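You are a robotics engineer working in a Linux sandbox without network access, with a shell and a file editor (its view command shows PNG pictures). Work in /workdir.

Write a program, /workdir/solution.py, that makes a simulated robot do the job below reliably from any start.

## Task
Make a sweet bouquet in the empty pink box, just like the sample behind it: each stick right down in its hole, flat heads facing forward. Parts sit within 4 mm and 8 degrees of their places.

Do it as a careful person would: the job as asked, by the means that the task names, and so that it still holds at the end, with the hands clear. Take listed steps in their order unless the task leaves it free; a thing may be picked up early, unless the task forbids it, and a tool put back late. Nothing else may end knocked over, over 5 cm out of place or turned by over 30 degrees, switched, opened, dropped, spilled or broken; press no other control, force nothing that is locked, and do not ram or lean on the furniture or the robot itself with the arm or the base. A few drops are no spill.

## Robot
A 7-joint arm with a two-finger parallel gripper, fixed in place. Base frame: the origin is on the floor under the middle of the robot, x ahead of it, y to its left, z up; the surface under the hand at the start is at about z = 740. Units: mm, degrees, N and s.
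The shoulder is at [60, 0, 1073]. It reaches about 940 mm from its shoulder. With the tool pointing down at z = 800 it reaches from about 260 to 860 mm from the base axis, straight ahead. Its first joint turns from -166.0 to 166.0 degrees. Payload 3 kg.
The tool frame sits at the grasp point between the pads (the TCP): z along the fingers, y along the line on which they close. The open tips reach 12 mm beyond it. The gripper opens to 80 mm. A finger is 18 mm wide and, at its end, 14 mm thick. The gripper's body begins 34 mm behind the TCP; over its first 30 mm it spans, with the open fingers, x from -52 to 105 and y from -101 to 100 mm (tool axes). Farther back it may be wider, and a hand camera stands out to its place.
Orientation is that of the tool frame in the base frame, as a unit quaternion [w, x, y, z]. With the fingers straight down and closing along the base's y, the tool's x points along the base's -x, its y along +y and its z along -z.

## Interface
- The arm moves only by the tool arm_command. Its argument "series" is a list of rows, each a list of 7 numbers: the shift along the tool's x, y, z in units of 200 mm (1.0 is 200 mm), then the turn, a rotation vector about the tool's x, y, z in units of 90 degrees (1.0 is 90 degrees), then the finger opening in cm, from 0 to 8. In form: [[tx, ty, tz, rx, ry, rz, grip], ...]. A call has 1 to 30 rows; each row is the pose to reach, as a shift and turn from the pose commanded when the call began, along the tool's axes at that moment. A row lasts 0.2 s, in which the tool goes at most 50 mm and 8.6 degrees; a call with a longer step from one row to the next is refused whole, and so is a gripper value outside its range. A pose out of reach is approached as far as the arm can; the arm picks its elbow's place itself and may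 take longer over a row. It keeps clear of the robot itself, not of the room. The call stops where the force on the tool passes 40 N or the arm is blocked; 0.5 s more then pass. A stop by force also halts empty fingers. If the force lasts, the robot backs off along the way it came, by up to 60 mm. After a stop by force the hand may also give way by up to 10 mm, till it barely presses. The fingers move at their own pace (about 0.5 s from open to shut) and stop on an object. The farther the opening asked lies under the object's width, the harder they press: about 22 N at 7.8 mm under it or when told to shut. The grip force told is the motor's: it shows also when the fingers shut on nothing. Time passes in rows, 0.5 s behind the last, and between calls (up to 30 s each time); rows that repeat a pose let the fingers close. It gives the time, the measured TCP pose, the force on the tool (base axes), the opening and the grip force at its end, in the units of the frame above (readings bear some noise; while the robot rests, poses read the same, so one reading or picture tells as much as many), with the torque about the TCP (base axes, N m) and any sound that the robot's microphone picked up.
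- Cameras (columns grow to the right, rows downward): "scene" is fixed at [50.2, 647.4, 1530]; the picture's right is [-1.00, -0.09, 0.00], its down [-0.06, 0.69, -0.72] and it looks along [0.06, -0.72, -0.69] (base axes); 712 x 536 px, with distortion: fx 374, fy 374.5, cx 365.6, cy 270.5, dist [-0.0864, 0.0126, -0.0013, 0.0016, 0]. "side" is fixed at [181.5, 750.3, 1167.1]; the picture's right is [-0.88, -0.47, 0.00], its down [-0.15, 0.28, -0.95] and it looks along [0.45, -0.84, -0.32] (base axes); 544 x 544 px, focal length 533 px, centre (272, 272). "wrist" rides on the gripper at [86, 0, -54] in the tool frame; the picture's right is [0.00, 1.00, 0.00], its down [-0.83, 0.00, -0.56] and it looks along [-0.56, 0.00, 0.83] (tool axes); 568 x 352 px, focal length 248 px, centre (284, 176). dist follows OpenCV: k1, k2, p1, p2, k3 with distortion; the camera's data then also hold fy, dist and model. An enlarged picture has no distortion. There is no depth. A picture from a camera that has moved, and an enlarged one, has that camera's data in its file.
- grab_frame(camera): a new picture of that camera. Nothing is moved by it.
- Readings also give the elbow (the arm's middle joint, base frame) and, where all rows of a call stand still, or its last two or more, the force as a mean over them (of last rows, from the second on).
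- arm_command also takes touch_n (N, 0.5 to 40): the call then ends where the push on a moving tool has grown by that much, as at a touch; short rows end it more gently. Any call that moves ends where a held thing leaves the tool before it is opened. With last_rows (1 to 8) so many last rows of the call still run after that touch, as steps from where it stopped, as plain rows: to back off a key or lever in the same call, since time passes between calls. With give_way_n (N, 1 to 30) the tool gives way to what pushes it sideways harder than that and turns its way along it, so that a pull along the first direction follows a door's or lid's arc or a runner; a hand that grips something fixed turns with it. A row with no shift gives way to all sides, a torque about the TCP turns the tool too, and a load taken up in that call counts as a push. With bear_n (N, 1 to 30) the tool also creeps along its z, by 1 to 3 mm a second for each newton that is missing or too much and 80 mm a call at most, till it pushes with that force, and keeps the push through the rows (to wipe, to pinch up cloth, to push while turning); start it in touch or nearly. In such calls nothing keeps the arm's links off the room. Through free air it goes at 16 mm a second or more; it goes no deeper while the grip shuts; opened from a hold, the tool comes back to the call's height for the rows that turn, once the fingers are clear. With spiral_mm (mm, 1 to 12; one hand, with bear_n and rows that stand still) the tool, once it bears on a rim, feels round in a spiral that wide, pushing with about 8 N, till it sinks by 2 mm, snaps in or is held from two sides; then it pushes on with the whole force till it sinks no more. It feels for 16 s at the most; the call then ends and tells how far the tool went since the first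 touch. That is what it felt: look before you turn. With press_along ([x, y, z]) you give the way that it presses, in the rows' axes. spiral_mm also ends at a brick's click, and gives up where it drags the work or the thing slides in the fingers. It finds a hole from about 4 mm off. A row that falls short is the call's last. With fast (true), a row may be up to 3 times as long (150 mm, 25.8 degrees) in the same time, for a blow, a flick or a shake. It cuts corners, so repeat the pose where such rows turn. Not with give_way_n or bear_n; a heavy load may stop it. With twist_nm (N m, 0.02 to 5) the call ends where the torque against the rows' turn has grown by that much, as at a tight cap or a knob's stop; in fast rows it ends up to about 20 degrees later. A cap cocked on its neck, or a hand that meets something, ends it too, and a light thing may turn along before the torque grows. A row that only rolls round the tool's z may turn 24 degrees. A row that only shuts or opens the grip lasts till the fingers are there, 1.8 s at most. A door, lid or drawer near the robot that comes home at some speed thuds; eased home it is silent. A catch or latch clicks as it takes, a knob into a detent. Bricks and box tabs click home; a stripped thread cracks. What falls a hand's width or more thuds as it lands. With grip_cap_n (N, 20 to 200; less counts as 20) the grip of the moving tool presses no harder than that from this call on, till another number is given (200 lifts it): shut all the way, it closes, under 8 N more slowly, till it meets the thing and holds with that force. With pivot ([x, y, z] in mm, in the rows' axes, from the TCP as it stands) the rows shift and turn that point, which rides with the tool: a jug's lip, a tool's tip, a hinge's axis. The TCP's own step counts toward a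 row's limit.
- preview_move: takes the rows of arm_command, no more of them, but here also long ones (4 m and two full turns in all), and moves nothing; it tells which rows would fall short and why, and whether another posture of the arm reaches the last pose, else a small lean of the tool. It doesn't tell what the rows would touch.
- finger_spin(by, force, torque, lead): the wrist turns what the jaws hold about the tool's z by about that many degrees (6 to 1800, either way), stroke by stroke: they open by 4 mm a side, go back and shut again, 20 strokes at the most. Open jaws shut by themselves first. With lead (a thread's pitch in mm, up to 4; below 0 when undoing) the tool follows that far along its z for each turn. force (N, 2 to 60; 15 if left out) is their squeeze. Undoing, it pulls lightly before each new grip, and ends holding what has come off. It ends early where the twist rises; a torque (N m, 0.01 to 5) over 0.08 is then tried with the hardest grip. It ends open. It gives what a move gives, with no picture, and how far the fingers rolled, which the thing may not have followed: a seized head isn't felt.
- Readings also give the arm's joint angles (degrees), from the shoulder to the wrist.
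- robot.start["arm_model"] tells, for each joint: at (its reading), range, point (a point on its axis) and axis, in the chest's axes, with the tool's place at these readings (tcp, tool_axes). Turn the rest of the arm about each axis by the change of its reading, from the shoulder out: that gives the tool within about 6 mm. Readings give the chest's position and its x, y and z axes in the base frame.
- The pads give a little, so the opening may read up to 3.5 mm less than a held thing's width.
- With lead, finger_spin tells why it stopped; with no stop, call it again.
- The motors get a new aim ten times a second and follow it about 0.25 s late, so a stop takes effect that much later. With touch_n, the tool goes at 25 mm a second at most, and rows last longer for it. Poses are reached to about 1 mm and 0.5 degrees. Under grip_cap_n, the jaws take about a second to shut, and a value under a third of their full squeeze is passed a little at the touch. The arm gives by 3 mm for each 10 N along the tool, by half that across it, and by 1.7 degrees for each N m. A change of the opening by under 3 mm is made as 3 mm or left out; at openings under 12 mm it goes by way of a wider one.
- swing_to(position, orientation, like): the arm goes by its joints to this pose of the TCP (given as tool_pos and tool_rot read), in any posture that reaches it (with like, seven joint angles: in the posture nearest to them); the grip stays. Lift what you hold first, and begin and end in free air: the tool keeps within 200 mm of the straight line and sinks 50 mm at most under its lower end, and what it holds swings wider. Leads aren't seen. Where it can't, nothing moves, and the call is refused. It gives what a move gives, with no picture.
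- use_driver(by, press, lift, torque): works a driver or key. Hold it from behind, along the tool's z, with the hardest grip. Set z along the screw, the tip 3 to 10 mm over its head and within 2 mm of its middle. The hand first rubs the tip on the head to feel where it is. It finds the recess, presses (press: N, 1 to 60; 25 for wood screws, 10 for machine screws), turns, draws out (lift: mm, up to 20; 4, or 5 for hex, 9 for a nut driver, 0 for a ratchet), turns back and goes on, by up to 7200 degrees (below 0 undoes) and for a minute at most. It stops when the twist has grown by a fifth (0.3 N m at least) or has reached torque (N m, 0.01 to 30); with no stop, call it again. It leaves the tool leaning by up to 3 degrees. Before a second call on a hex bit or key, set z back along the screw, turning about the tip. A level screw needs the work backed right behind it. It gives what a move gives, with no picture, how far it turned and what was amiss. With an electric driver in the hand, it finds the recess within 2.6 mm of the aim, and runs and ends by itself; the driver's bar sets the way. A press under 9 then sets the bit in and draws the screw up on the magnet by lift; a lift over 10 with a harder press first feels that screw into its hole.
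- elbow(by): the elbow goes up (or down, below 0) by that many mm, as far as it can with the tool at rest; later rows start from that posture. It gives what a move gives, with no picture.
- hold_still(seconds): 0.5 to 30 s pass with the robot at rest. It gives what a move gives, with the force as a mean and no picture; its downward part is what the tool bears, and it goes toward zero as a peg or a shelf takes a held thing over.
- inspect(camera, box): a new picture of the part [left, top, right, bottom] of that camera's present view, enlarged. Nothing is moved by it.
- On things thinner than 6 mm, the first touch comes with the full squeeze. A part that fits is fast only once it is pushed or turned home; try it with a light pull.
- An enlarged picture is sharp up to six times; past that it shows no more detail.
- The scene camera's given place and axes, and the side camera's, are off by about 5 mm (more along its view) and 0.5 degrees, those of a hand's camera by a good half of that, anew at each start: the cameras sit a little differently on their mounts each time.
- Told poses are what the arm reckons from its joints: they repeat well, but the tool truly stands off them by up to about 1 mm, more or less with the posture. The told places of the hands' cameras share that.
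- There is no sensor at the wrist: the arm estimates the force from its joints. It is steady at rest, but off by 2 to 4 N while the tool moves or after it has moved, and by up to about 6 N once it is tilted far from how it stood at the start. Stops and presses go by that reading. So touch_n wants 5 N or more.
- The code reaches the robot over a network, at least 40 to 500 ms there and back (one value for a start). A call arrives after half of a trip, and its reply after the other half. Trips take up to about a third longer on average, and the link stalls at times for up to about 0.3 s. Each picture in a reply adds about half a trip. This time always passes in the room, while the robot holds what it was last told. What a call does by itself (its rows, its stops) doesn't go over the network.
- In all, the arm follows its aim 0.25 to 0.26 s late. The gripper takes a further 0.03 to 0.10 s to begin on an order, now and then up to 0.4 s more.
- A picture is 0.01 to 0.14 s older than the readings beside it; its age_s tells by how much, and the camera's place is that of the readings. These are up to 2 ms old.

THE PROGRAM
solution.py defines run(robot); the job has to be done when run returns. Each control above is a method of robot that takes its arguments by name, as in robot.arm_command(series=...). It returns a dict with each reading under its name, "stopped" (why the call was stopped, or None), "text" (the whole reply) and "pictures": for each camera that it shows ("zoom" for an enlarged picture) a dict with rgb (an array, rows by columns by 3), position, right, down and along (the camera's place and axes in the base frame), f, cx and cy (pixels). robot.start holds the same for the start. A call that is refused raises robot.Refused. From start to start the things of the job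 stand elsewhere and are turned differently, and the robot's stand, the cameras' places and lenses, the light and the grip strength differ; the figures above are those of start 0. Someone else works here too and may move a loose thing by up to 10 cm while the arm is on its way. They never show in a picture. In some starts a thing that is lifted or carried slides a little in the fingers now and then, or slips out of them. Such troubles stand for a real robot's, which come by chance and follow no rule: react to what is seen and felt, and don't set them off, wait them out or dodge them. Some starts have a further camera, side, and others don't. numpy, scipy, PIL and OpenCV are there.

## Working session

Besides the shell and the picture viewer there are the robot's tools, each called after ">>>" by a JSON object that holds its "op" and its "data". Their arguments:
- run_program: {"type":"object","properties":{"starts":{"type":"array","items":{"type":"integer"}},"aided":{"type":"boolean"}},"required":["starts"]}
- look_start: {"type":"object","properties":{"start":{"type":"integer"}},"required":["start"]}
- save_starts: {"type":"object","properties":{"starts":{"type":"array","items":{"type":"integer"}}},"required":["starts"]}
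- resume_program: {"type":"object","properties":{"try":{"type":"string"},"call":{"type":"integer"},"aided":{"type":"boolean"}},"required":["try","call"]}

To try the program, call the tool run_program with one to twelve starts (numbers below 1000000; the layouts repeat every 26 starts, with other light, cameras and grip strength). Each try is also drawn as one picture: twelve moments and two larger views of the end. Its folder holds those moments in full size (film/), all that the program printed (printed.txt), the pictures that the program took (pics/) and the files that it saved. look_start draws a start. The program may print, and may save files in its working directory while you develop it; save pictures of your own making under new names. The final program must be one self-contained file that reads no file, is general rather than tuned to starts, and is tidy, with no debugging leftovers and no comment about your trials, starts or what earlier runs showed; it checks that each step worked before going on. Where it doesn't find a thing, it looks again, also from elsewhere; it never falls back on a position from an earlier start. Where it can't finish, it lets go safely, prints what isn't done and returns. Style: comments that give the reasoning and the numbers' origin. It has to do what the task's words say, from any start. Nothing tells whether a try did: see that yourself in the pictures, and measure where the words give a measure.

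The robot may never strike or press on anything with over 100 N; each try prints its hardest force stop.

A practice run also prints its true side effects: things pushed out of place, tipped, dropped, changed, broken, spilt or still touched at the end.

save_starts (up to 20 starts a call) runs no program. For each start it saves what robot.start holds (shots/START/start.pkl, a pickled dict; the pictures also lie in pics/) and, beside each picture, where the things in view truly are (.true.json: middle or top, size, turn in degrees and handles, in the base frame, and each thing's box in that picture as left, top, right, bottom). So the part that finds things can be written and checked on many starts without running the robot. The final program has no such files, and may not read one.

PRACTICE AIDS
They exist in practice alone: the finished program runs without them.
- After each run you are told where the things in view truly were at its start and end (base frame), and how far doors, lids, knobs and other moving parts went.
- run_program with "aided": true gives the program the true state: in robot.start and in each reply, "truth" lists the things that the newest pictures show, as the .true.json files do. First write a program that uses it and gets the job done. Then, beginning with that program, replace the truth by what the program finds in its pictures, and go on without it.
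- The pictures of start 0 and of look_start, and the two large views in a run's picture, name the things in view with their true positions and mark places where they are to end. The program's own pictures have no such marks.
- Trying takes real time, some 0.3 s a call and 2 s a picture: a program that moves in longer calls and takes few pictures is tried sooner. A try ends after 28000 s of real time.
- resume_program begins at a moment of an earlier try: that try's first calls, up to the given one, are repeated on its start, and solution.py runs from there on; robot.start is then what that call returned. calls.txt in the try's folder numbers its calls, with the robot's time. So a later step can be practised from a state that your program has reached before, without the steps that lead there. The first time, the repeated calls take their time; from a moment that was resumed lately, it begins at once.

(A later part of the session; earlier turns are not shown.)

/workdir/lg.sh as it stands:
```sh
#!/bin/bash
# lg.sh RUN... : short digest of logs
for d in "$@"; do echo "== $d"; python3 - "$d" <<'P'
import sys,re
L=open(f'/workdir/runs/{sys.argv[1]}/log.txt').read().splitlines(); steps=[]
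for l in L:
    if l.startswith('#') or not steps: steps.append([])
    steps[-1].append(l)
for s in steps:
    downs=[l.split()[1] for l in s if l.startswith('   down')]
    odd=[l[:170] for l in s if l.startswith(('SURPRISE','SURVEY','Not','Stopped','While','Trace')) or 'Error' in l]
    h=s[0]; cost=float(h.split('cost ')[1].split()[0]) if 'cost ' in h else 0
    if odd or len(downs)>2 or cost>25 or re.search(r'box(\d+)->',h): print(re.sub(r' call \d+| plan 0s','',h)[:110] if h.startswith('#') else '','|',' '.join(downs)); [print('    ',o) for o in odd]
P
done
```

>>> {"op": "run_program", "data": {"starts": [111,112,119,120,121,122,123], "aided": true}}

```text
start 111: the program ran to its end; ended at 1571 s after 677 calls; force stops 0; side effects: none; picture: runs/029_start111/film.png
truly, at the start (base frame, mm): bouquet box middle [433.0, 447.0, 762.0], turned -35.0 degrees; ball lollipop middle [155.0, 665.0, 785.0], turned -43.0 degrees; ball lollipop middle [265.0, 565.0, 785.0], turned -43.0 degrees; swirl lollipop middle [198.0, 710.0, 806.0], turned -43.0 degrees; bow pick middle [252.0, 661.0, 774.0], turned -43.0 degrees; swirl lollipop middle [307.0, 611.0, 806.0], turned -43.0 degrees; toffee pick middle [133.0, 764.0, 747.0], turned 137.0 degrees; star pick middle [294.0, 704.0, 828.0], turned -43.0 degrees; toffee pick middle [380.0, 651.0, 747.0], turned 157.0 degrees; ball lollipop middle [531.0, 307.0, 785.0], turned -45.0 degrees; ball lollipop middle [686.0, 147.0, 753.0], turned -149.0 degrees; ball lollipop middle [600.0, 179.0, 749.0], turned -154.0 degrees; swirl lollipop middle [686.0, 355.0, 800.0], turned -96.0 degrees; swirl lollipop middle [680.0, 247.0, 806.0], turned -45.0 degrees; star pick middle [619.0, 393.0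, 828.0], turned -45.0 degrees; toffee pick middle [722.0, 289.0, 831.0], turned -45.0 degrees
truly, at the end (base frame, mm): bouquet box middle [433.0, 447.0, 762.0], turned -35.0 degrees; ball lollipop middle [457.0, 411.0, 793.0], turned 23.0 degrees; ball lollipop middle [489.0, 389.0, 792.0], turned -158.0 degrees; swirl lollipop middle [422.0, 474.0, 815.0], turned -35.0 degrees; bow pick middle [406.0, 407.0, 783.0], turned 146.0 degrees; swirl lollipop middle [386.0, 499.0, 813.0], turned -35.0 degrees; toffee pick middle [500.0, 458.0, 839.0], turned -35.0 degrees; star pick middle [384.0, 539.0, 833.0], turned -35.0 degrees; toffee pick middle [463.0, 484.0, 840.0], turned -35.0 degrees; ball lollipop middle [424.0, 432.0, 794.0], turned -37.0 degrees; ball lollipop middle [359.0, 479.0, 792.0], turned -127.0 degrees; ball lollipop middle [390.0, 456.0, 793.0], turned -139.0 degrees; swirl lollipop middle [498.0, 422.0, 813.0], turned 145.0 degrees; swirl lollipop middle [462.0, 447.0, 815.0], turned -35.0 degrees; star pick middle [536.0, 433.0, 833.0], turned -35.0 degrees; toffee pick middle [420.0, 514.0, 839.0], turned -35.0 degrees
t 1736 MB 533 pics 173 steps 32 surprises 3 unfilled [] TRUE worst [3.7 3.  1. ] [] The bouquet is made: 15 sweets stand as in the sample.

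start 112: the program ran to its end; ended at 1430 s after 631 calls; force stops 0; side effects: none; picture: runs/029_start112/film.png
truly, at the start (base frame, mm): bouquet box middle [493.0, 525.0, 762.0], turned -133.0 degrees; ball lollipop middle [183.0, 694.0, 785.0], turned -43.0 degrees; ball lollipop middle [293.0, 594.0, 785.0], turned -43.0 degrees; swirl lollipop middle [226.0, 739.0, 806.0], turned -43.0 degrees; bow pick middle [280.0, 690.0, 774.0], turned -43.0 degrees; swirl lollipop middle [362.0, 643.0, 782.0], turned -166.0 degrees; toffee pick middle [268.0, 783.0, 831.0], turned -43.0 degrees; star pick middle [322.0, 733.0, 828.0], turned -43.0 degrees; toffee pick middle [457.0, 680.0, 747.0], turned 138.0 degrees; ball lollipop middle [566.0, 342.0, 785.0], turned -45.0 degrees; ball lollipop middle [744.0, 183.0, 753.0], turned -105.0 degrees; ball lollipop middle [671.0, 238.0, 785.0], turned -45.0 degrees; swirl lollipop middle [630.0, 473.0, 746.0], turned 128.0 degrees; swirl lollipop middle [715.0, 283.0, 806.0], turned -45.0 degrees; star pick middle [654.0, 429.0, 828.0], turned -45.0 degrees; toffee pick middle [757.0, 324.0, 831.0], turned -45.0 degrees
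truly, at the end (base frame, mm): bouquet box middle [493.0, 525.0, 762.0], turned -133.0 degrees; ball lollipop middle [509.0, 565.0, 793.0], turned -42.0 degrees; ball lollipop middle [428.0, 478.0, 792.0], turned 40.0 degrees; swirl lollipop middle [521.0, 532.0, 815.0], turned 47.0 degrees; bow pick middle [457.0, 557.0, 783.0], turned 47.0 degrees; swirl lollipop middle [551.0, 563.0, 813.0], turned -133.0 degrees; toffee pick middle [526.0, 489.0, 840.0], turned 47.0 degrees; star pick middle [591.0, 560.0, 833.0], turned -133.0 degrees; toffee pick middle [494.0, 457.0, 839.0], turned 47.0 degrees; ball lollipop middle [482.0, 534.0, 794.0], turned 49.0 degrees; ball lollipop middle [535.0, 593.0, 792.0], turned 177.0 degrees; ball lollipop middle [454.0, 506.0, 793.0], turned 168.0 degrees; swirl lollipop middle [459.0, 464.0, 813.0], turned -133.0 degrees; swirl lollipop middle [488.0, 496.0, 815.0], turned 47.0 degrees; star pick middle [465.0, 425.0, 833.0], turned 47.0 degrees; toffee pick middle [561.0, 528.0, 839.0], turned 47.0 degrees
t 1590 MB 477 pics 167 steps 29 surprises 4 unfilled [] TRUE worst [4.2 4.  0. ] ['12:4.2/0'] The bouquet is made: 15 sweets stand as in the sample.

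start 119: the program ran to its end; ended at 1096 s after 483 calls; force stops 0; side effects: none; picture: runs/029_start119/film.png
truly, at the start (base frame, mm): bouquet box middle [433.0, 459.0, 762.0], turned -173.0 degrees; ball lollipop middle [129.0, 679.0, 785.0], turned -44.0 degrees; ball lollipop middle [236.0, 576.0, 785.0], turned -44.0 degrees; swirl lollipop middle [173.0, 722.0, 806.0], turned -44.0 degrees; bow pick middle [226.0, 672.0, 774.0], turned -44.0 degrees; swirl lollipop middle [280.0, 621.0, 806.0], turned -44.0 degrees; toffee pick middle [216.0, 766.0, 831.0], turned -44.0 degrees; star pick middle [269.0, 714.0, 828.0], turned -44.0 degrees; toffee pick middle [321.0, 663.0, 831.0], turned -44.0 degrees; ball lollipop middle [531.0, 307.0, 785.0], turned -45.0 degrees; ball lollipop middle [583.0, 255.0, 785.0], turned -45.0 degrees; ball lollipop middle [635.0, 143.0, 753.0], turned 75.0 degrees; swirl lollipop middle [671.0, 345.0, 806.0], turned 135.0 degrees; swirl lollipop middle [680.0, 247.0, 806.0], turned -45.0 degrees; star pick middle [617.0, 395.0, 828.0], turned -45.0 degrees; toffee pick middle [807.0, 346.0, 747.0], turned 96.0 degrees
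truly, at the end (base frame, mm): bouquet box middle [433.0, 460.0, 762.0], turned -173.0 degrees; ball lollipop middle [391.0, 471.0, 793.0], turned -146.0 degrees; ball lollipop middle [509.0, 486.0, 792.0], turned -153.0 degrees; swirl lollipop middle [459.0, 447.0, 815.0], turned 7.0 degrees; bow pick middle [426.0, 507.0, 783.0], turned -173.0 degrees; swirl lollipop middle [368.0, 436.0, 813.0], turned -172.0 degrees; toffee pick middle [487.0, 419.0, 839.0], turned -172.0 degrees; star pick middle [531.0, 425.0, 833.0], turned -173.0 degrees; toffee pick middle [435.0, 413.0, 840.0], turned -173.0 degrees; ball lollipop middle [430.0, 475.0, 794.0], turned -176.0 degrees; ball lollipop middle [353.0, 466.0, 792.0], turned 91.0 degrees; ball lollipop middle [471.0, 481.0, 793.0], turned 82.0 degrees; swirl lollipop middle [502.0, 452.0, 813.0], turned 7.0 degrees; swirl lollipop middle [411.0, 441.0, 815.0], turned -173.0 degrees; star pick middle [347.0, 402.0, 833.0], turned -173.0 degrees; toffee pick middle [390.0, 407.0, 839.0], turned 7.0 degrees
t 1233 MB 471 pics 121 steps 24 surprises 0 unfilled [] TRUE worst [3.8 3.  1. ] [] The bouquet is made: 15 sweets stand as in the sample.

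start 120: the program ran to its end; ended at 970 s after 459 calls; force stops 0; side effects: none; picture: runs/029_start120/film.png
truly, at the start (base frame, mm): bouquet box middle [554.0, -103.0, 762.0], turned 149.0 degrees; ball lollipop middle [531.0, 266.0, 785.0], turned -88.0 degrees; ball lollipop middle [535.0, 118.0, 785.0], turned -88.0 degrees; swirl lollipop middle [613.0, 405.0, 746.0], turned 138.0 degrees; bow pick middle [594.0, 194.0, 774.0], turned -88.0 degrees; swirl lollipop middle [597.0, 120.0, 806.0], turned -88.0 degrees; toffee pick middle [652.0, 269.0, 831.0], turned -88.0 degrees; star pick middle [655.0, 195.0, 828.0], turned -88.0 degrees; toffee pick middle [656.0, 122.0, 831.0], turned -88.0 degrees; ball lollipop middle [543.0, -253.0, 785.0], turned -91.0 degrees; ball lollipop middle [542.0, -327.0, 785.0], turned -91.0 degrees; ball lollipop middle [403.0, -387.0, 753.0], turned 128.0 degrees; swirl lollipop middle [606.0, -254.0, 806.0], turned -91.0 degrees; swirl lollipop middle [576.0, -503.0, 746.0], turned 150.0 degrees; star pick middle [666.0, -256.0, 828.0], turned -91.0 degrees; toffee pick middle [664.0, -403.0, 831.0], turned -91.0 degrees
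truly, at the end (base frame, mm): bouquet box middle [554.0, -103.0, 762.0], turned 149.0 degrees; ball lollipop middle [597.0, -109.0, 793.0], turned 57.0 degrees; ball lollipop middle [495.0, -48.0, 792.0], turned 55.0 degrees; swirl lollipop middle [566.0, -129.0, 815.0], turned 149.0 degrees; bow pick middle [579.0, -61.0, 783.0], turned -31.0 degrees; swirl lollipop middle [604.0, -151.0, 813.0], turned -31.0 degrees; toffee pick middle [488.0, -117.0, 839.0], turned -31.0 degrees; star pick middle [451.0, -94.0, 833.0], turned 149.0 degrees; toffee pick middle [527.0, -141.0, 840.0], turned -31.0 degrees; ball lollipop middle [561.0, -90.0, 794.0], turned -31.0 degrees; ball lollipop middle [630.0, -130.0, 792.0], turned 65.0 degrees; ball lollipop middle [528.0, -68.0, 793.0], turned 167.0 degrees; swirl lollipop middle [488.0, -81.0, 813.0], turned -31.0 degrees; swirl lollipop middle [525.0, -104.0, 815.0], turned 149.0 degrees; star pick middle [609.0, -190.0, 833.0], turned -31.0 degrees; toffee pick middle [571.0, -168.0, 839.0], turned -31.0 degrees
t 1287 MB 493 pics 117 steps 22 surprises 0 unfilled [] TRUE worst [3.4 4.  0. ] [] The bouquet is made: 15 sweets stand as in the sample.

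start 121: the program ran to its end; ended at 1143 s after 557 calls; force stops 0; side effects: none; picture: runs/029_start121/film.png
truly, at the start (base frame, mm): bouquet box middle [538.0, 408.0, 762.0], turned 58.0 degrees; ball lollipop middle [259.0, 644.0, 785.0], turned -46.0 degrees; ball lollipop middle [363.0, 539.0, 785.0], turned -46.0 degrees; swirl lollipop middle [304.0, 686.0, 806.0], turned -46.0 degrees; bow pick middle [356.0, 635.0, 774.0], turned -46.0 degrees; swirl lollipop middle [499.0, 621.0, 746.0], turned 46.0 degrees; toffee pick middle [349.0, 729.0, 831.0], turned -46.0 degrees; star pick middle [400.0, 676.0, 828.0], turned -46.0 degrees; toffee pick middle [450.0, 623.0, 831.0], turned -46.0 degrees; ball lollipop middle [637.0, 272.0, 785.0], turned -45.0 degrees; ball lollipop middle [689.0, 219.0, 785.0], turned -45.0 degrees; ball lollipop middle [760.0, 82.0, 753.0], turned 174.0 degrees; swirl lollipop middle [682.0, 317.0, 806.0], turned -45.0 degrees; swirl lollipop middle [786.0, 212.0, 806.0], turned -45.0 degrees; star pick middle [725.0, 358.0, 828.0], turned -45.0 degrees; toffee pick middle [828.0, 254.0, 831.0], turned -45.0 degrees
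truly, at the end (base frame, mm): bouquet box middle [538.0, 408.0, 762.0], turned 58.0 degrees; ball lollipop middle [573.0, 434.0, 793.0], turned 147.0 degrees; ball lollipop middle [593.0, 466.0, 792.0], turned -118.0 degrees; swirl lollipop middle [512.0, 396.0, 815.0], turned -123.0 degrees; bow pick middle [579.0, 383.0, 783.0], turned -123.0 degrees; swirl lollipop middle [561.0, 474.0, 813.0], turned 57.0 degrees; toffee pick middle [500.0, 436.0, 840.0], turned -122.0 degrees; star pick middle [548.0, 512.0, 833.0], turned -122.0 degrees; toffee pick middle [524.0, 475.0, 839.0], turned -122.0 degrees; ball lollipop middle [552.0, 401.0, 794.0], turned 119.0 degrees; ball lollipop middle [509.0, 333.0, 792.0], turned 122.0 degrees; ball lollipop middle [530.0, 366.0, 793.0], turned 78.0 degrees; swirl lollipop middle [488.0, 359.0, 813.0], turned -123.0 degrees; swirl lollipop middle [538.0, 437.0, 815.0], turned -122.0 degrees; star pick middle [449.0, 355.0, 833.0], turned -122.0 degrees; toffee pick middle [472.0, 392.0, 839.0], turned -123.0 degrees
t 1271 MB 460 pics 133 steps 26 surprises 0 unfilled [] TRUE worst [3.4 3.  1. ] [] The bouquet is made: 15 sweets stand as in the sample.

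start 122: the program ran to its end; ended at 1261 s after 545 calls; force stops 0; side effects: none; picture: runs/029_start122/film.png
truly, at the start (base frame, mm): bouquet box middle [626.0, -42.0, 762.0], turned 141.0 degrees; ball lollipop middle [532.0, 304.0, 785.0], turned -80.0 degrees; ball lollipop middle [557.0, 158.0, 785.0], turned -80.0 degrees; swirl lollipop middle [592.0, 314.0, 806.0], turned -80.0 degrees; bow pick middle [606.0, 242.0, 774.0], turned -80.0 degrees; swirl lollipop middle [620.0, 169.0, 806.0], turned -80.0 degrees; toffee pick middle [653.0, 324.0, 831.0], turned -80.0 degrees; star pick middle [665.0, 251.0, 828.0], turned -80.0 degrees; toffee pick middle [678.0, 179.0, 831.0], turned -80.0 degrees; ball lollipop middle [554.0, -205.0, 785.0], turned -91.0 degrees; ball lollipop middle [374.0, -312.0, 758.0], turned 17.0 degrees; ball lollipop middle [507.0, -388.0, 753.0], turned -169.0 degrees; swirl lollipop middle [617.0, -206.0, 806.0], turned -91.0 degrees; swirl lollipop middle [615.0, -354.0, 806.0], turned -91.0 degrees; star pick middle [677.0, -208.0, 828.0], turned -91.0 degrees; toffee pick middle [681.0, -403.0, 783.0], turned -148.0 degrees
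truly, at the end (base frame, mm): bouquet box middle [626.0, -42.0, 762.0], turned 141.0 degrees; ball lollipop middle [605.0, -4.0, 793.0], turned 20.0 degrees; ball lollipop middle [575.0, 20.0, 792.0], turned 147.0 degrees; swirl lollipop middle [636.0, -69.0, 815.0], turned -38.0 degrees; bow pick middle [656.0, -4.0, 783.0], turned -39.0 degrees; swirl lollipop middle [563.0, -13.0, 813.0], turned -39.0 degrees; toffee pick middle [595.0, -76.0, 840.0], turned 141.0 degrees; star pick middle [670.0, -136.0, 833.0], turned 141.0 degrees; toffee pick middle [635.0, -109.0, 839.0], turned 141.0 degrees; ball lollipop middle [636.0, -28.0, 794.0], turned -127.0 degrees; ball lollipop middle [698.0, -79.0, 792.0], turned 51.0 degrees; ball lollipop middle [668.0, -55.0, 793.0], turned 42.0 degrees; swirl lollipop middle [670.0, -97.0, 813.0], turned -39.0 degrees; swirl lollipop middle [598.0, -39.0, 815.0], turned -38.0 degrees; star pick middle [525.0, -21.0, 833.0], turned -39.0 degrees; toffee pick middle [559.0, -48.0, 839.0], turned 141.0 degrees
t 1443 MB 482 pics 144 steps 25 surprises 3 unfilled [] TRUE worst [3.3 4.  1. ] [] The bouquet is made: 15 sweets stand as in the sample.

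start 123: the program ran to its end; ended at 708 s after 293 calls; force stops 0; side effects: none; picture: runs/029_start123/film.png
truly, at the start (base frame, mm): bouquet box middle [650.0, -73.0, 762.0], turned 86.0 degrees; ball lollipop middle [538.0, 289.0, 785.0], turned -87.0 degrees; ball lollipop middle [546.0, 140.0, 785.0], turned -87.0 degrees; swirl lollipop middle [600.0, 291.0, 806.0], turned -87.0 degrees; bow pick middle [604.0, 217.0, 774.0], turned -87.0 degrees; swirl lollipop middle [657.0, 111.0, 782.0], turned 155.0 degrees; toffee pick middle [661.0, 293.0, 831.0], turned -87.0 degrees; star pick middle [664.0, 219.0, 828.0], turned -87.0 degrees; toffee pick middle [726.0, 162.0, 747.0], turned -3.0 degrees; ball lollipop middle [542.0, -258.0, 785.0], turned -90.0 degrees; ball lollipop middle [488.0, -307.0, 753.0], turned 148.0 degrees; ball lollipop middle [431.0, -406.0, 753.0], turned -121.0 degrees; swirl lollipop middle [604.0, -258.0, 806.0], turned -90.0 degrees; swirl lollipop middle [763.0, -334.0, 746.0], turned -22.0 degrees; star pick middle [665.0, -259.0, 828.0], turned -90.0 degrees; toffee pick middle [711.0, -440.0, 747.0], turned 129.0 degrees
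truly, at the end (base frame, mm): bouquet box middle [647.0, -74.0, 762.0], turned 85.0 degrees; ball lollipop middle [666.0, -35.0, 793.0], turned -6.0 degrees; ball lollipop middle [671.0, 3.0, 792.0], turned 81.0 degrees; swirl lollipop middle [599.0, 290.0, 806.0], turned -87.0 degrees; bow pick middle [604.0, 217.0, 774.0], turned -87.0 degrees; swirl lollipop middle [657.0, 111.0, 782.0], turned 155.0 degrees; toffee pick middle [661.0, 292.0, 831.0], turned -87.0 degrees; star pick middle [664.0, 218.0, 828.0], turned -87.0 degrees; toffee pick middle [726.0, 162.0, 747.0], turned -3.0 degrees; ball lollipop middle [662.0, -74.0, 794.0], turned 151.0 degrees; ball lollipop middle [594.0, 53.0, 749.0], turned 128.0 degrees; ball lollipop middle [661.0, -115.0, 793.0], turned 31.0 degrees; swirl lollipop middle [604.0, -258.0, 806.0], turned -90.0 degrees; swirl lollipop middle [763.0, -334.0, 746.0], turned -22.0 degrees; star pick middle [665.0, -259.0, 828.0], turned -90.0 degrees; toffee pick middle [711.0, -440.0, 747.0], turned 129.0 degrees
t 1100 MB 525 pics 89 steps 11 surprises 2 unfilled [0, 1, 6, 7, 8, 9, 10, 11, 12, 13, 14] TRUE worst [320.3  90.   88. ] ['1:38.7/0', '0:309.3/8', '9:123.5/70', '6:121.7/5', '13:240.1/-88', '12:279.5/-88', '7:165.7/5', '11:320.3/-88', '14:204.4/8', '10:123.1/5', '8:166.5/70'] Not done: the gold star for hole 14 is not in its place.
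```

```bash
cd /workdir; grep -v "settle\|stop " runs/029_start123/log.txt | awk '/^#5 /,/^Not done/' | cut -c1-250 | head -70; ./lg.sh 029_start111 029_start112 029_start122 | grep -v "^ *SURVEY" | cut -c1-170
```

```text
#5 call 167 pic 55 plan 11s red ball loose->table None ball tilt 81 lean 10,15 cost 21.5
   sight 60.0 [ 0.4 -0.3  0. ] [-0.3 -0.6  0. ]
   shut True 26.9 27.1 [-0.6 -0.4 -0.5] [-0.   0.2 -0.3]
   down 7.0 True [-0.8 -0.2 -0.4]
   lies [-2.3  1.9 -1. ] 24.8 83.3
      TRUE moved ball lollipop [324.0, -219.0, 753.0] yaw 145.0 tilt 90 186
#6 call 186 pic 58 plan 5s red ball loose->box 1 ball tilt 30 lean 38,19 cost 4.1
   sight 85.0 [-0.4 -0.8  0. ] [ 0.6 -4.6 -1.8]
   shut True 25.7 27.1 [-0.9  3.8  1. ] [0.  0.6 0.1]
   load True turn [ 1.   9.9 -2. ] tip [10.6 -2.2 -5.5] w 25.4 at [ -0. -40.  60.]
   holder True [ 0.4 -0.4] 0.1
   down 23.1 True [-1.   1.9  0.5]
   load True turn [ 3.7  0.  -2. ] tip [ 0.2 -5.   0.4] w 25.4 at [ -0. -40.  60.]
   holder True [-0.  -0.2] 0.0
   down 18.8 True [-0.5  0.6  1.7]
   down -2.7 False [-1.1  1.2  1. ]
   sight 12.2 [-0.3  0.3 -0.1] [-0.1 -0.3 -0. ]
SURPRISE a red ball is not as it should be
SURVEY [ 660.8 -159.8  819.3] pics 64 69 20 s lacking [] ['blue swirl [674. 146. 783.] q0.91', 'pink swirl [ 777. -299.  747.] q0.88', 'orange toffee [728. 214. 748.] q0.81', 'orange toffee [ 753. -406.  748.] q0.85', 'red ball [ 657. -161.  799.] q0
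      TRUE moved ball lollipop [664.0, -136.0, 794.0] yaw -26.0 tilt 79 21
#7 call 226 pic 69 plan 5s red ball loose->box 1 ball tilt 15 lean 4,7 cost 8.3
   sight 27.0 [0.8 0.4 0. ] [ 0. -0. -0.]
   shut True 26.1 27.1 [-0.7 -0.1 -1. ] [-0.2  0.  -0.2]
   load False turn [0. 0. 0.] tip [0. 0. 0.] w 26.1 at [-80.  -0.  60.]
   holder True [-2.6 -0.4] 1.1
   down -2.5 False [-0.3  1.8 -0.4]
   down -10.2 False [-0.3 -0.2 -0.5]
SURPRISE a red ball did not go into its hole
SURVEY [ 659.4 -160.1  819.3] pics 72 75 21 s lacking [] ['blue swirl [675. 147. 783.] q0.91', 'pink swirl [ 778. -298.  747.] q0.88', 'orange toffee [729. 216. 748.] q0.81', 'orange toffee [ 753. -406.  748.] q0.85']
      TRUE moved ball lollipop [662.0, -74.0, 794.0] yaw 151.0 tilt 4 4
      TRUE moved ball lollipop [685.0, -230.0, 1075.0] yaw 129.0 tilt 93 297
#8 call 252 pic 75 plan 3s
SURVEY pics 75 89 78 s lacking [] ['blue swirl [674. 146. 783.] q0.91', 'pink swirl [ 777. -298.  747.] q0.88', 'orange toffee [729. 217. 748.] q0.81', 'orange toffee [ 753. -406.  748.] q0.85']
      TRUE moved ball lollipop [597.0, 57.0, 1075.0] yaw 156.0 tilt 85 297
#9 call 284 pic 89 plan 3s
Not done: the pink bow for hole 0 is not in its place.
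== 029_start111
 | 
#10 pic 77 plan 9s yellow ball loose->table None stick tilt 75 lean 17,21 cost 32.6 | 5.9
#16 pic 103 blue swirl box9->box 9 face tilt 15 lean 1,3 cost 0.5 | 0.4
#24 pic 138 gold star box14->box 14 face tilt 0 lean 17,17 cost 0.0 | -0.0
#25 pic 139 plan 3s orange toffee loose->stand 0 stick tilt 90 lean 0,90 cost 24.9 | -2.5 -10.3
     SURPRISE a orange toffee did not go into its hole
#26 pic 145 plan 2s orange toffee loose->table None stick tilt 90 lean 0,0 cost 38.8 | 
     SURPRISE a orange toffee slipped out of the fingers
#27 pic 153 plan 3s orange toffee loose->stand 7 edge tilt 50 lean 40,50 cost 24.9 | 
     SURPRISE the arm was stopped on its way (stopped in row 5: the held thing left the tool; the commanded pose is now the measured one)
#28 pic 162 plan 5s orange toffee loose->stand 7 edge tilt 50 lean 40,50 cost 27.9 | -1.4
== 029_start112
 | 
#4 pic 47 plan 17s red ball loose->table None ball tilt 90 lean 3,0 cost 18.8 | 
     SURPRISE a red ball is no longer where it was
#8 pic 68 plan 8s blue swirl loose->stand 8 edge tilt 90 lean 0,90 cost 22.9 | 30.0 29.9 5.6 4.4
#9 pic 77 plan 10s pink swirl stand3->box 7 edge tilt 15 lean 14,16 cost 2.2 | 
     SURPRISE the arm was stopped on its way (stopped in row 13: the held thing left the tool; the commanded pose is now the measured one)
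#10 pic 86 plan 11s orange toffee loose->table None edge tilt 105 lean 15,15 cost 34.8 | 
     SURPRISE the arm was stopped on its way (stopped in row 11: the held thing left the tool; the commanded pose is now the measured one)
#12 pic 99 pink swirl box8->box 8 face tilt 0 lean 6,4 cost 0.0 | -0.5
#16 pic 112 plan 10s blue swirl loose->table None stick tilt 90 lean 0,0 cost 36.9 | 5.4
#18 pic 119 plan 1s blue swirl stand6->box 6 face tilt 15 lean 16,3 cost 0.5 | 
     SURPRISE a blue swirl did not come up (stopped in row 6: the held thing left the tool; the commanded pose is now the measured one)
== 029_start122
 | 
#3 pic 43 plan 13s red ball loose->stand 0 ball tilt 90 lean 12,90 cost 13.0 | 
     SURPRISE the hand found no way with a red ball
#11 pic 81 pink swirl box7->box 7 face tilt 0 lean 4,4 cost 0.0 | 0.3
#15 pic 97 plan 3s orange toffee stand6->box 11 face tilt 0 lean 2,9 cost 0.0 | 
     SURPRISE a orange toffee did not come up (stopped in row 6: the held thing left the tool; the commanded pose is now the measured one)
#21 pic 127 plan 2s orange toffee loose->stand 5 edge tilt 60 lean 30,60 cost 14.7 | -2.1 -2.2
     SURPRISE a pink swirl is no longer where it was
```

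```bash
cd /workdir && grep -h "TRUE 12" runs/02[6-9]_start*/log.txt; grep -h "TRUE 1[13]" runs/02[6-9]_start*/log.txt | awk '{print $2,$0}' | sort | cut -c4-80 | head -50
```

```text
   TRUE 12 orange toffee [3.4 1.8 0. ] tilt 3.0 yaw 1.0
   TRUE 12 orange toffee [2.3 0.7 0. ] tilt 2.0 yaw 0.0
   TRUE 12 orange toffee [ 3.5 -0.6  0. ] tilt 3.0 yaw 1.0
   TRUE 12 orange toffee [ 3.1 -1.8  0. ] tilt 3.0 yaw 0.0
   TRUE 12 orange toffee [ 3.3 -1.3  0. ] tilt 3.0 yaw 0.0
   TRUE 12 orange toffee [2.6 0.1 0. ] tilt 3.0 yaw 0.0
   TRUE 12 orange toffee [3.6 0.4 0. ] tilt 3.0 yaw -1.0
   TRUE 12 orange toffee [ 2.5 -0.4  0. ] tilt 2.0 yaw 0.0
   TRUE 12 orange toffee [3.2 0.5 0. ] tilt 3.0 yaw 0.0
   TRUE 12 orange toffee [ 4.1 -0.2  0. ] tilt 3.0 yaw 0.0
   TRUE 12 orange toffee [3.  1.2 0. ] tilt 3.0 yaw 0.0
   TRUE 12 orange toffee [2. 1. 0.] tilt 1.0 yaw 0.0
   TRUE 12 orange toffee [3.7 0.5 0. ] tilt 3.0 yaw 0.0
   TRUE 12 orange toffee [3.9 1.7 0. ] tilt 3.0 yaw 0.0
   TRUE 12 orange toffee [ 3.8 -0.1  0. ] tilt 3.0 yaw 0.0
   TRUE 12 orange toffee [ 3.3 -0.5  0. ] tilt 3.0 yaw 0.0
   TRUE 12 orange toffee [3.4 0.1 0. ] tilt 3.0 yaw 0.0
   TRUE 12 orange toffee [ 3.1 -1.1  0. ] tilt 3.0 yaw 0.0
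   TRUE 12 orange toffee [ 242.4 -103.4  -93. ] tilt 90.0 yaw -88.0
   TRUE 11 orange toffee [ 288.7 -103.4  -92.4] tilt 81.3 yaw -88.0
   TRUE 11 orange toffee [-1.8  1.1 -0.4] tilt 2.3 yaw 0.0
   TRUE 11 orange toffee [-1.9 -0.1 -0.4] tilt 2.3 yaw 0.0
   TRUE 11 orange toffee [-2.  -0.3 -0.4] tilt 2.3 yaw 0.0
   TRUE 11 orange toffee [-2.1 -0.1 -0.4] tilt 2.3 yaw 0.0
   TRUE 11 orange toffee [-2.2  0.4 -0.4] tilt 2.3 yaw 0.0
   TRUE 11 orange toffee [-2.2  0.4 -0.4] tilt 2.3 yaw 1.0
   TRUE 11 orange toffee [-2.2  0.7 -0.4] tilt 2.3 yaw 0.0
   TRUE 11 orange toffee [-2.2 -0.6 -0.4] tilt 2.3 yaw 0.0
   TRUE 11 orange toffee [-2.4  0.8 -0.4] tilt 2.3 yaw 0.0
   TRUE 11 orange toffee [-2.4 -0.1 -0.4] tilt 2.3 yaw 0.0
   TRUE 11 orange toffee [-2.5  0.2 -0.4] tilt 2.3 yaw -1.0
   TRUE 11 orange toffee [-2.6 -0.5 -0.4] tilt 2.3 yaw 0.0
   TRUE 11 orange toffee [-2.6 -1.1 -0.4] tilt 2.3 yaw 0.0
   TRUE 11 orange toffee [-2.7  0.4 -0.4] tilt 2.3 yaw 0.0
   TRUE 11 orange toffee [-2.7 -0.6 -0.4] tilt 2.3 yaw 0.0
   TRUE 11 orange toffee [-2.8  0.  -0.4] tilt 2.3 yaw 0.0
   TRUE 11 orange toffee [-2.9 -0.1 -0.4] tilt 2.3 yaw 1.0
   TRUE 11 orange toffee [-3.2 -0.5 -0.4] tilt 2.3 yaw 0.0
   TRUE 13 orange toffee [ 1.8  0.  -0.4] tilt 2.3 yaw 0.0
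   TRUE 13 orange toffee [ 196.1 -103.4  -92.4] tilt 81.3 yaw -88.0
   TRUE 13 orange toffee [ 2.  -0.6 -0.4] tilt 2.3 yaw 0.0
   TRUE 13 orange toffee [ 2.2  0.8 -0.4] tilt 2.3 yaw 0.0
   TRUE 13 orange toffee [ 2.4  1.5 -0.4] tilt 2.3 yaw 0.0
   TRUE 13 orange toffee [ 2.4 -0.6 -0.4] tilt 2.3 yaw 0.0
   TRUE 13 orange toffee [ 2.5  0.1 -0.4] tilt 2.3 yaw 0.0
   TRUE 13 orange toffee [ 2.5 -0.8 -0.4] tilt 2.3 yaw 0.0
   TRUE 13 orange toffee [ 2.5 -1.8 -0.4] tilt 2.3 yaw 0.0
   TRUE 13 orange toffee [ 2.6  0.1 -0.4] tilt 2.3 yaw 0.0
   TRUE 13 orange toffee [ 2.7  0.1 -0.4] tilt 2.3 yaw 0.0
   TRUE 13 orange toffee [ 2.8  0.1 -0.4] tilt 2.3 yaw 0.0
   TRUE 13 orange toffee [ 2.8  0.6 -0.4] tilt 2.3 yaw 0.0
   TRUE 13 orange toffee [ 2.8  1.  -0.4] tilt 2.3 yaw 0.0
   TRUE 13 orange toffee [ 2.8 -0.7 -0.4] tilt 2.3 yaw 0.0
   TRUE 13 orange toffee [ 2.9  0.3 -0.4] tilt 2.3 yaw 0.0
   TRUE 13 orange toffee [ 2.9 -0.2 -0.4] tilt 2.3 yaw 0.0
   TRUE 13 orange toffee [ 3.1  0.5 -0.4] tilt 2.3 yaw 0.0
   TRUE 13 orange toffee [ 3.1 -1.2 -0.4] tilt 2.3 yaw 0.0
```

```bash
cd /workdir && ls && wc -l src/*.py
```

```text
__pycache__
base.py
calls.py
col.py
dev.py
ed.py
evalfit.py
exp_drag.py
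exp_mn.py
exp_pre.py
exp_survey.py
exp_track.py
exp_work.py
gm.py
handview.py
he14.npy
inh2.py
inhand.py
lg.sh
lib.py
lib0.py
meas1.py
meas2.py
mem.py
mk.sh
mkkeys.py
mont.py
mos.py
pics
plansim.py
prof.py
psall.sh
pv.py
resurvey.py
runs
rv.py
shots
solution.py
src
start0
stops.py
t.py
t0.py
tab.py
v
why.py
   105 src/a_geom.py
   169 src/b_arm.py
   184 src/c_things.py
   180 src/d_view.py
   211 src/e_find.py
   288 src/f_sweets.py
   194 src/g_room.py
   361 src/h_scene.py
   582 src/i_plan.py
   325 src/j_work.py
    24 src/k_run.py
  2623 total
```

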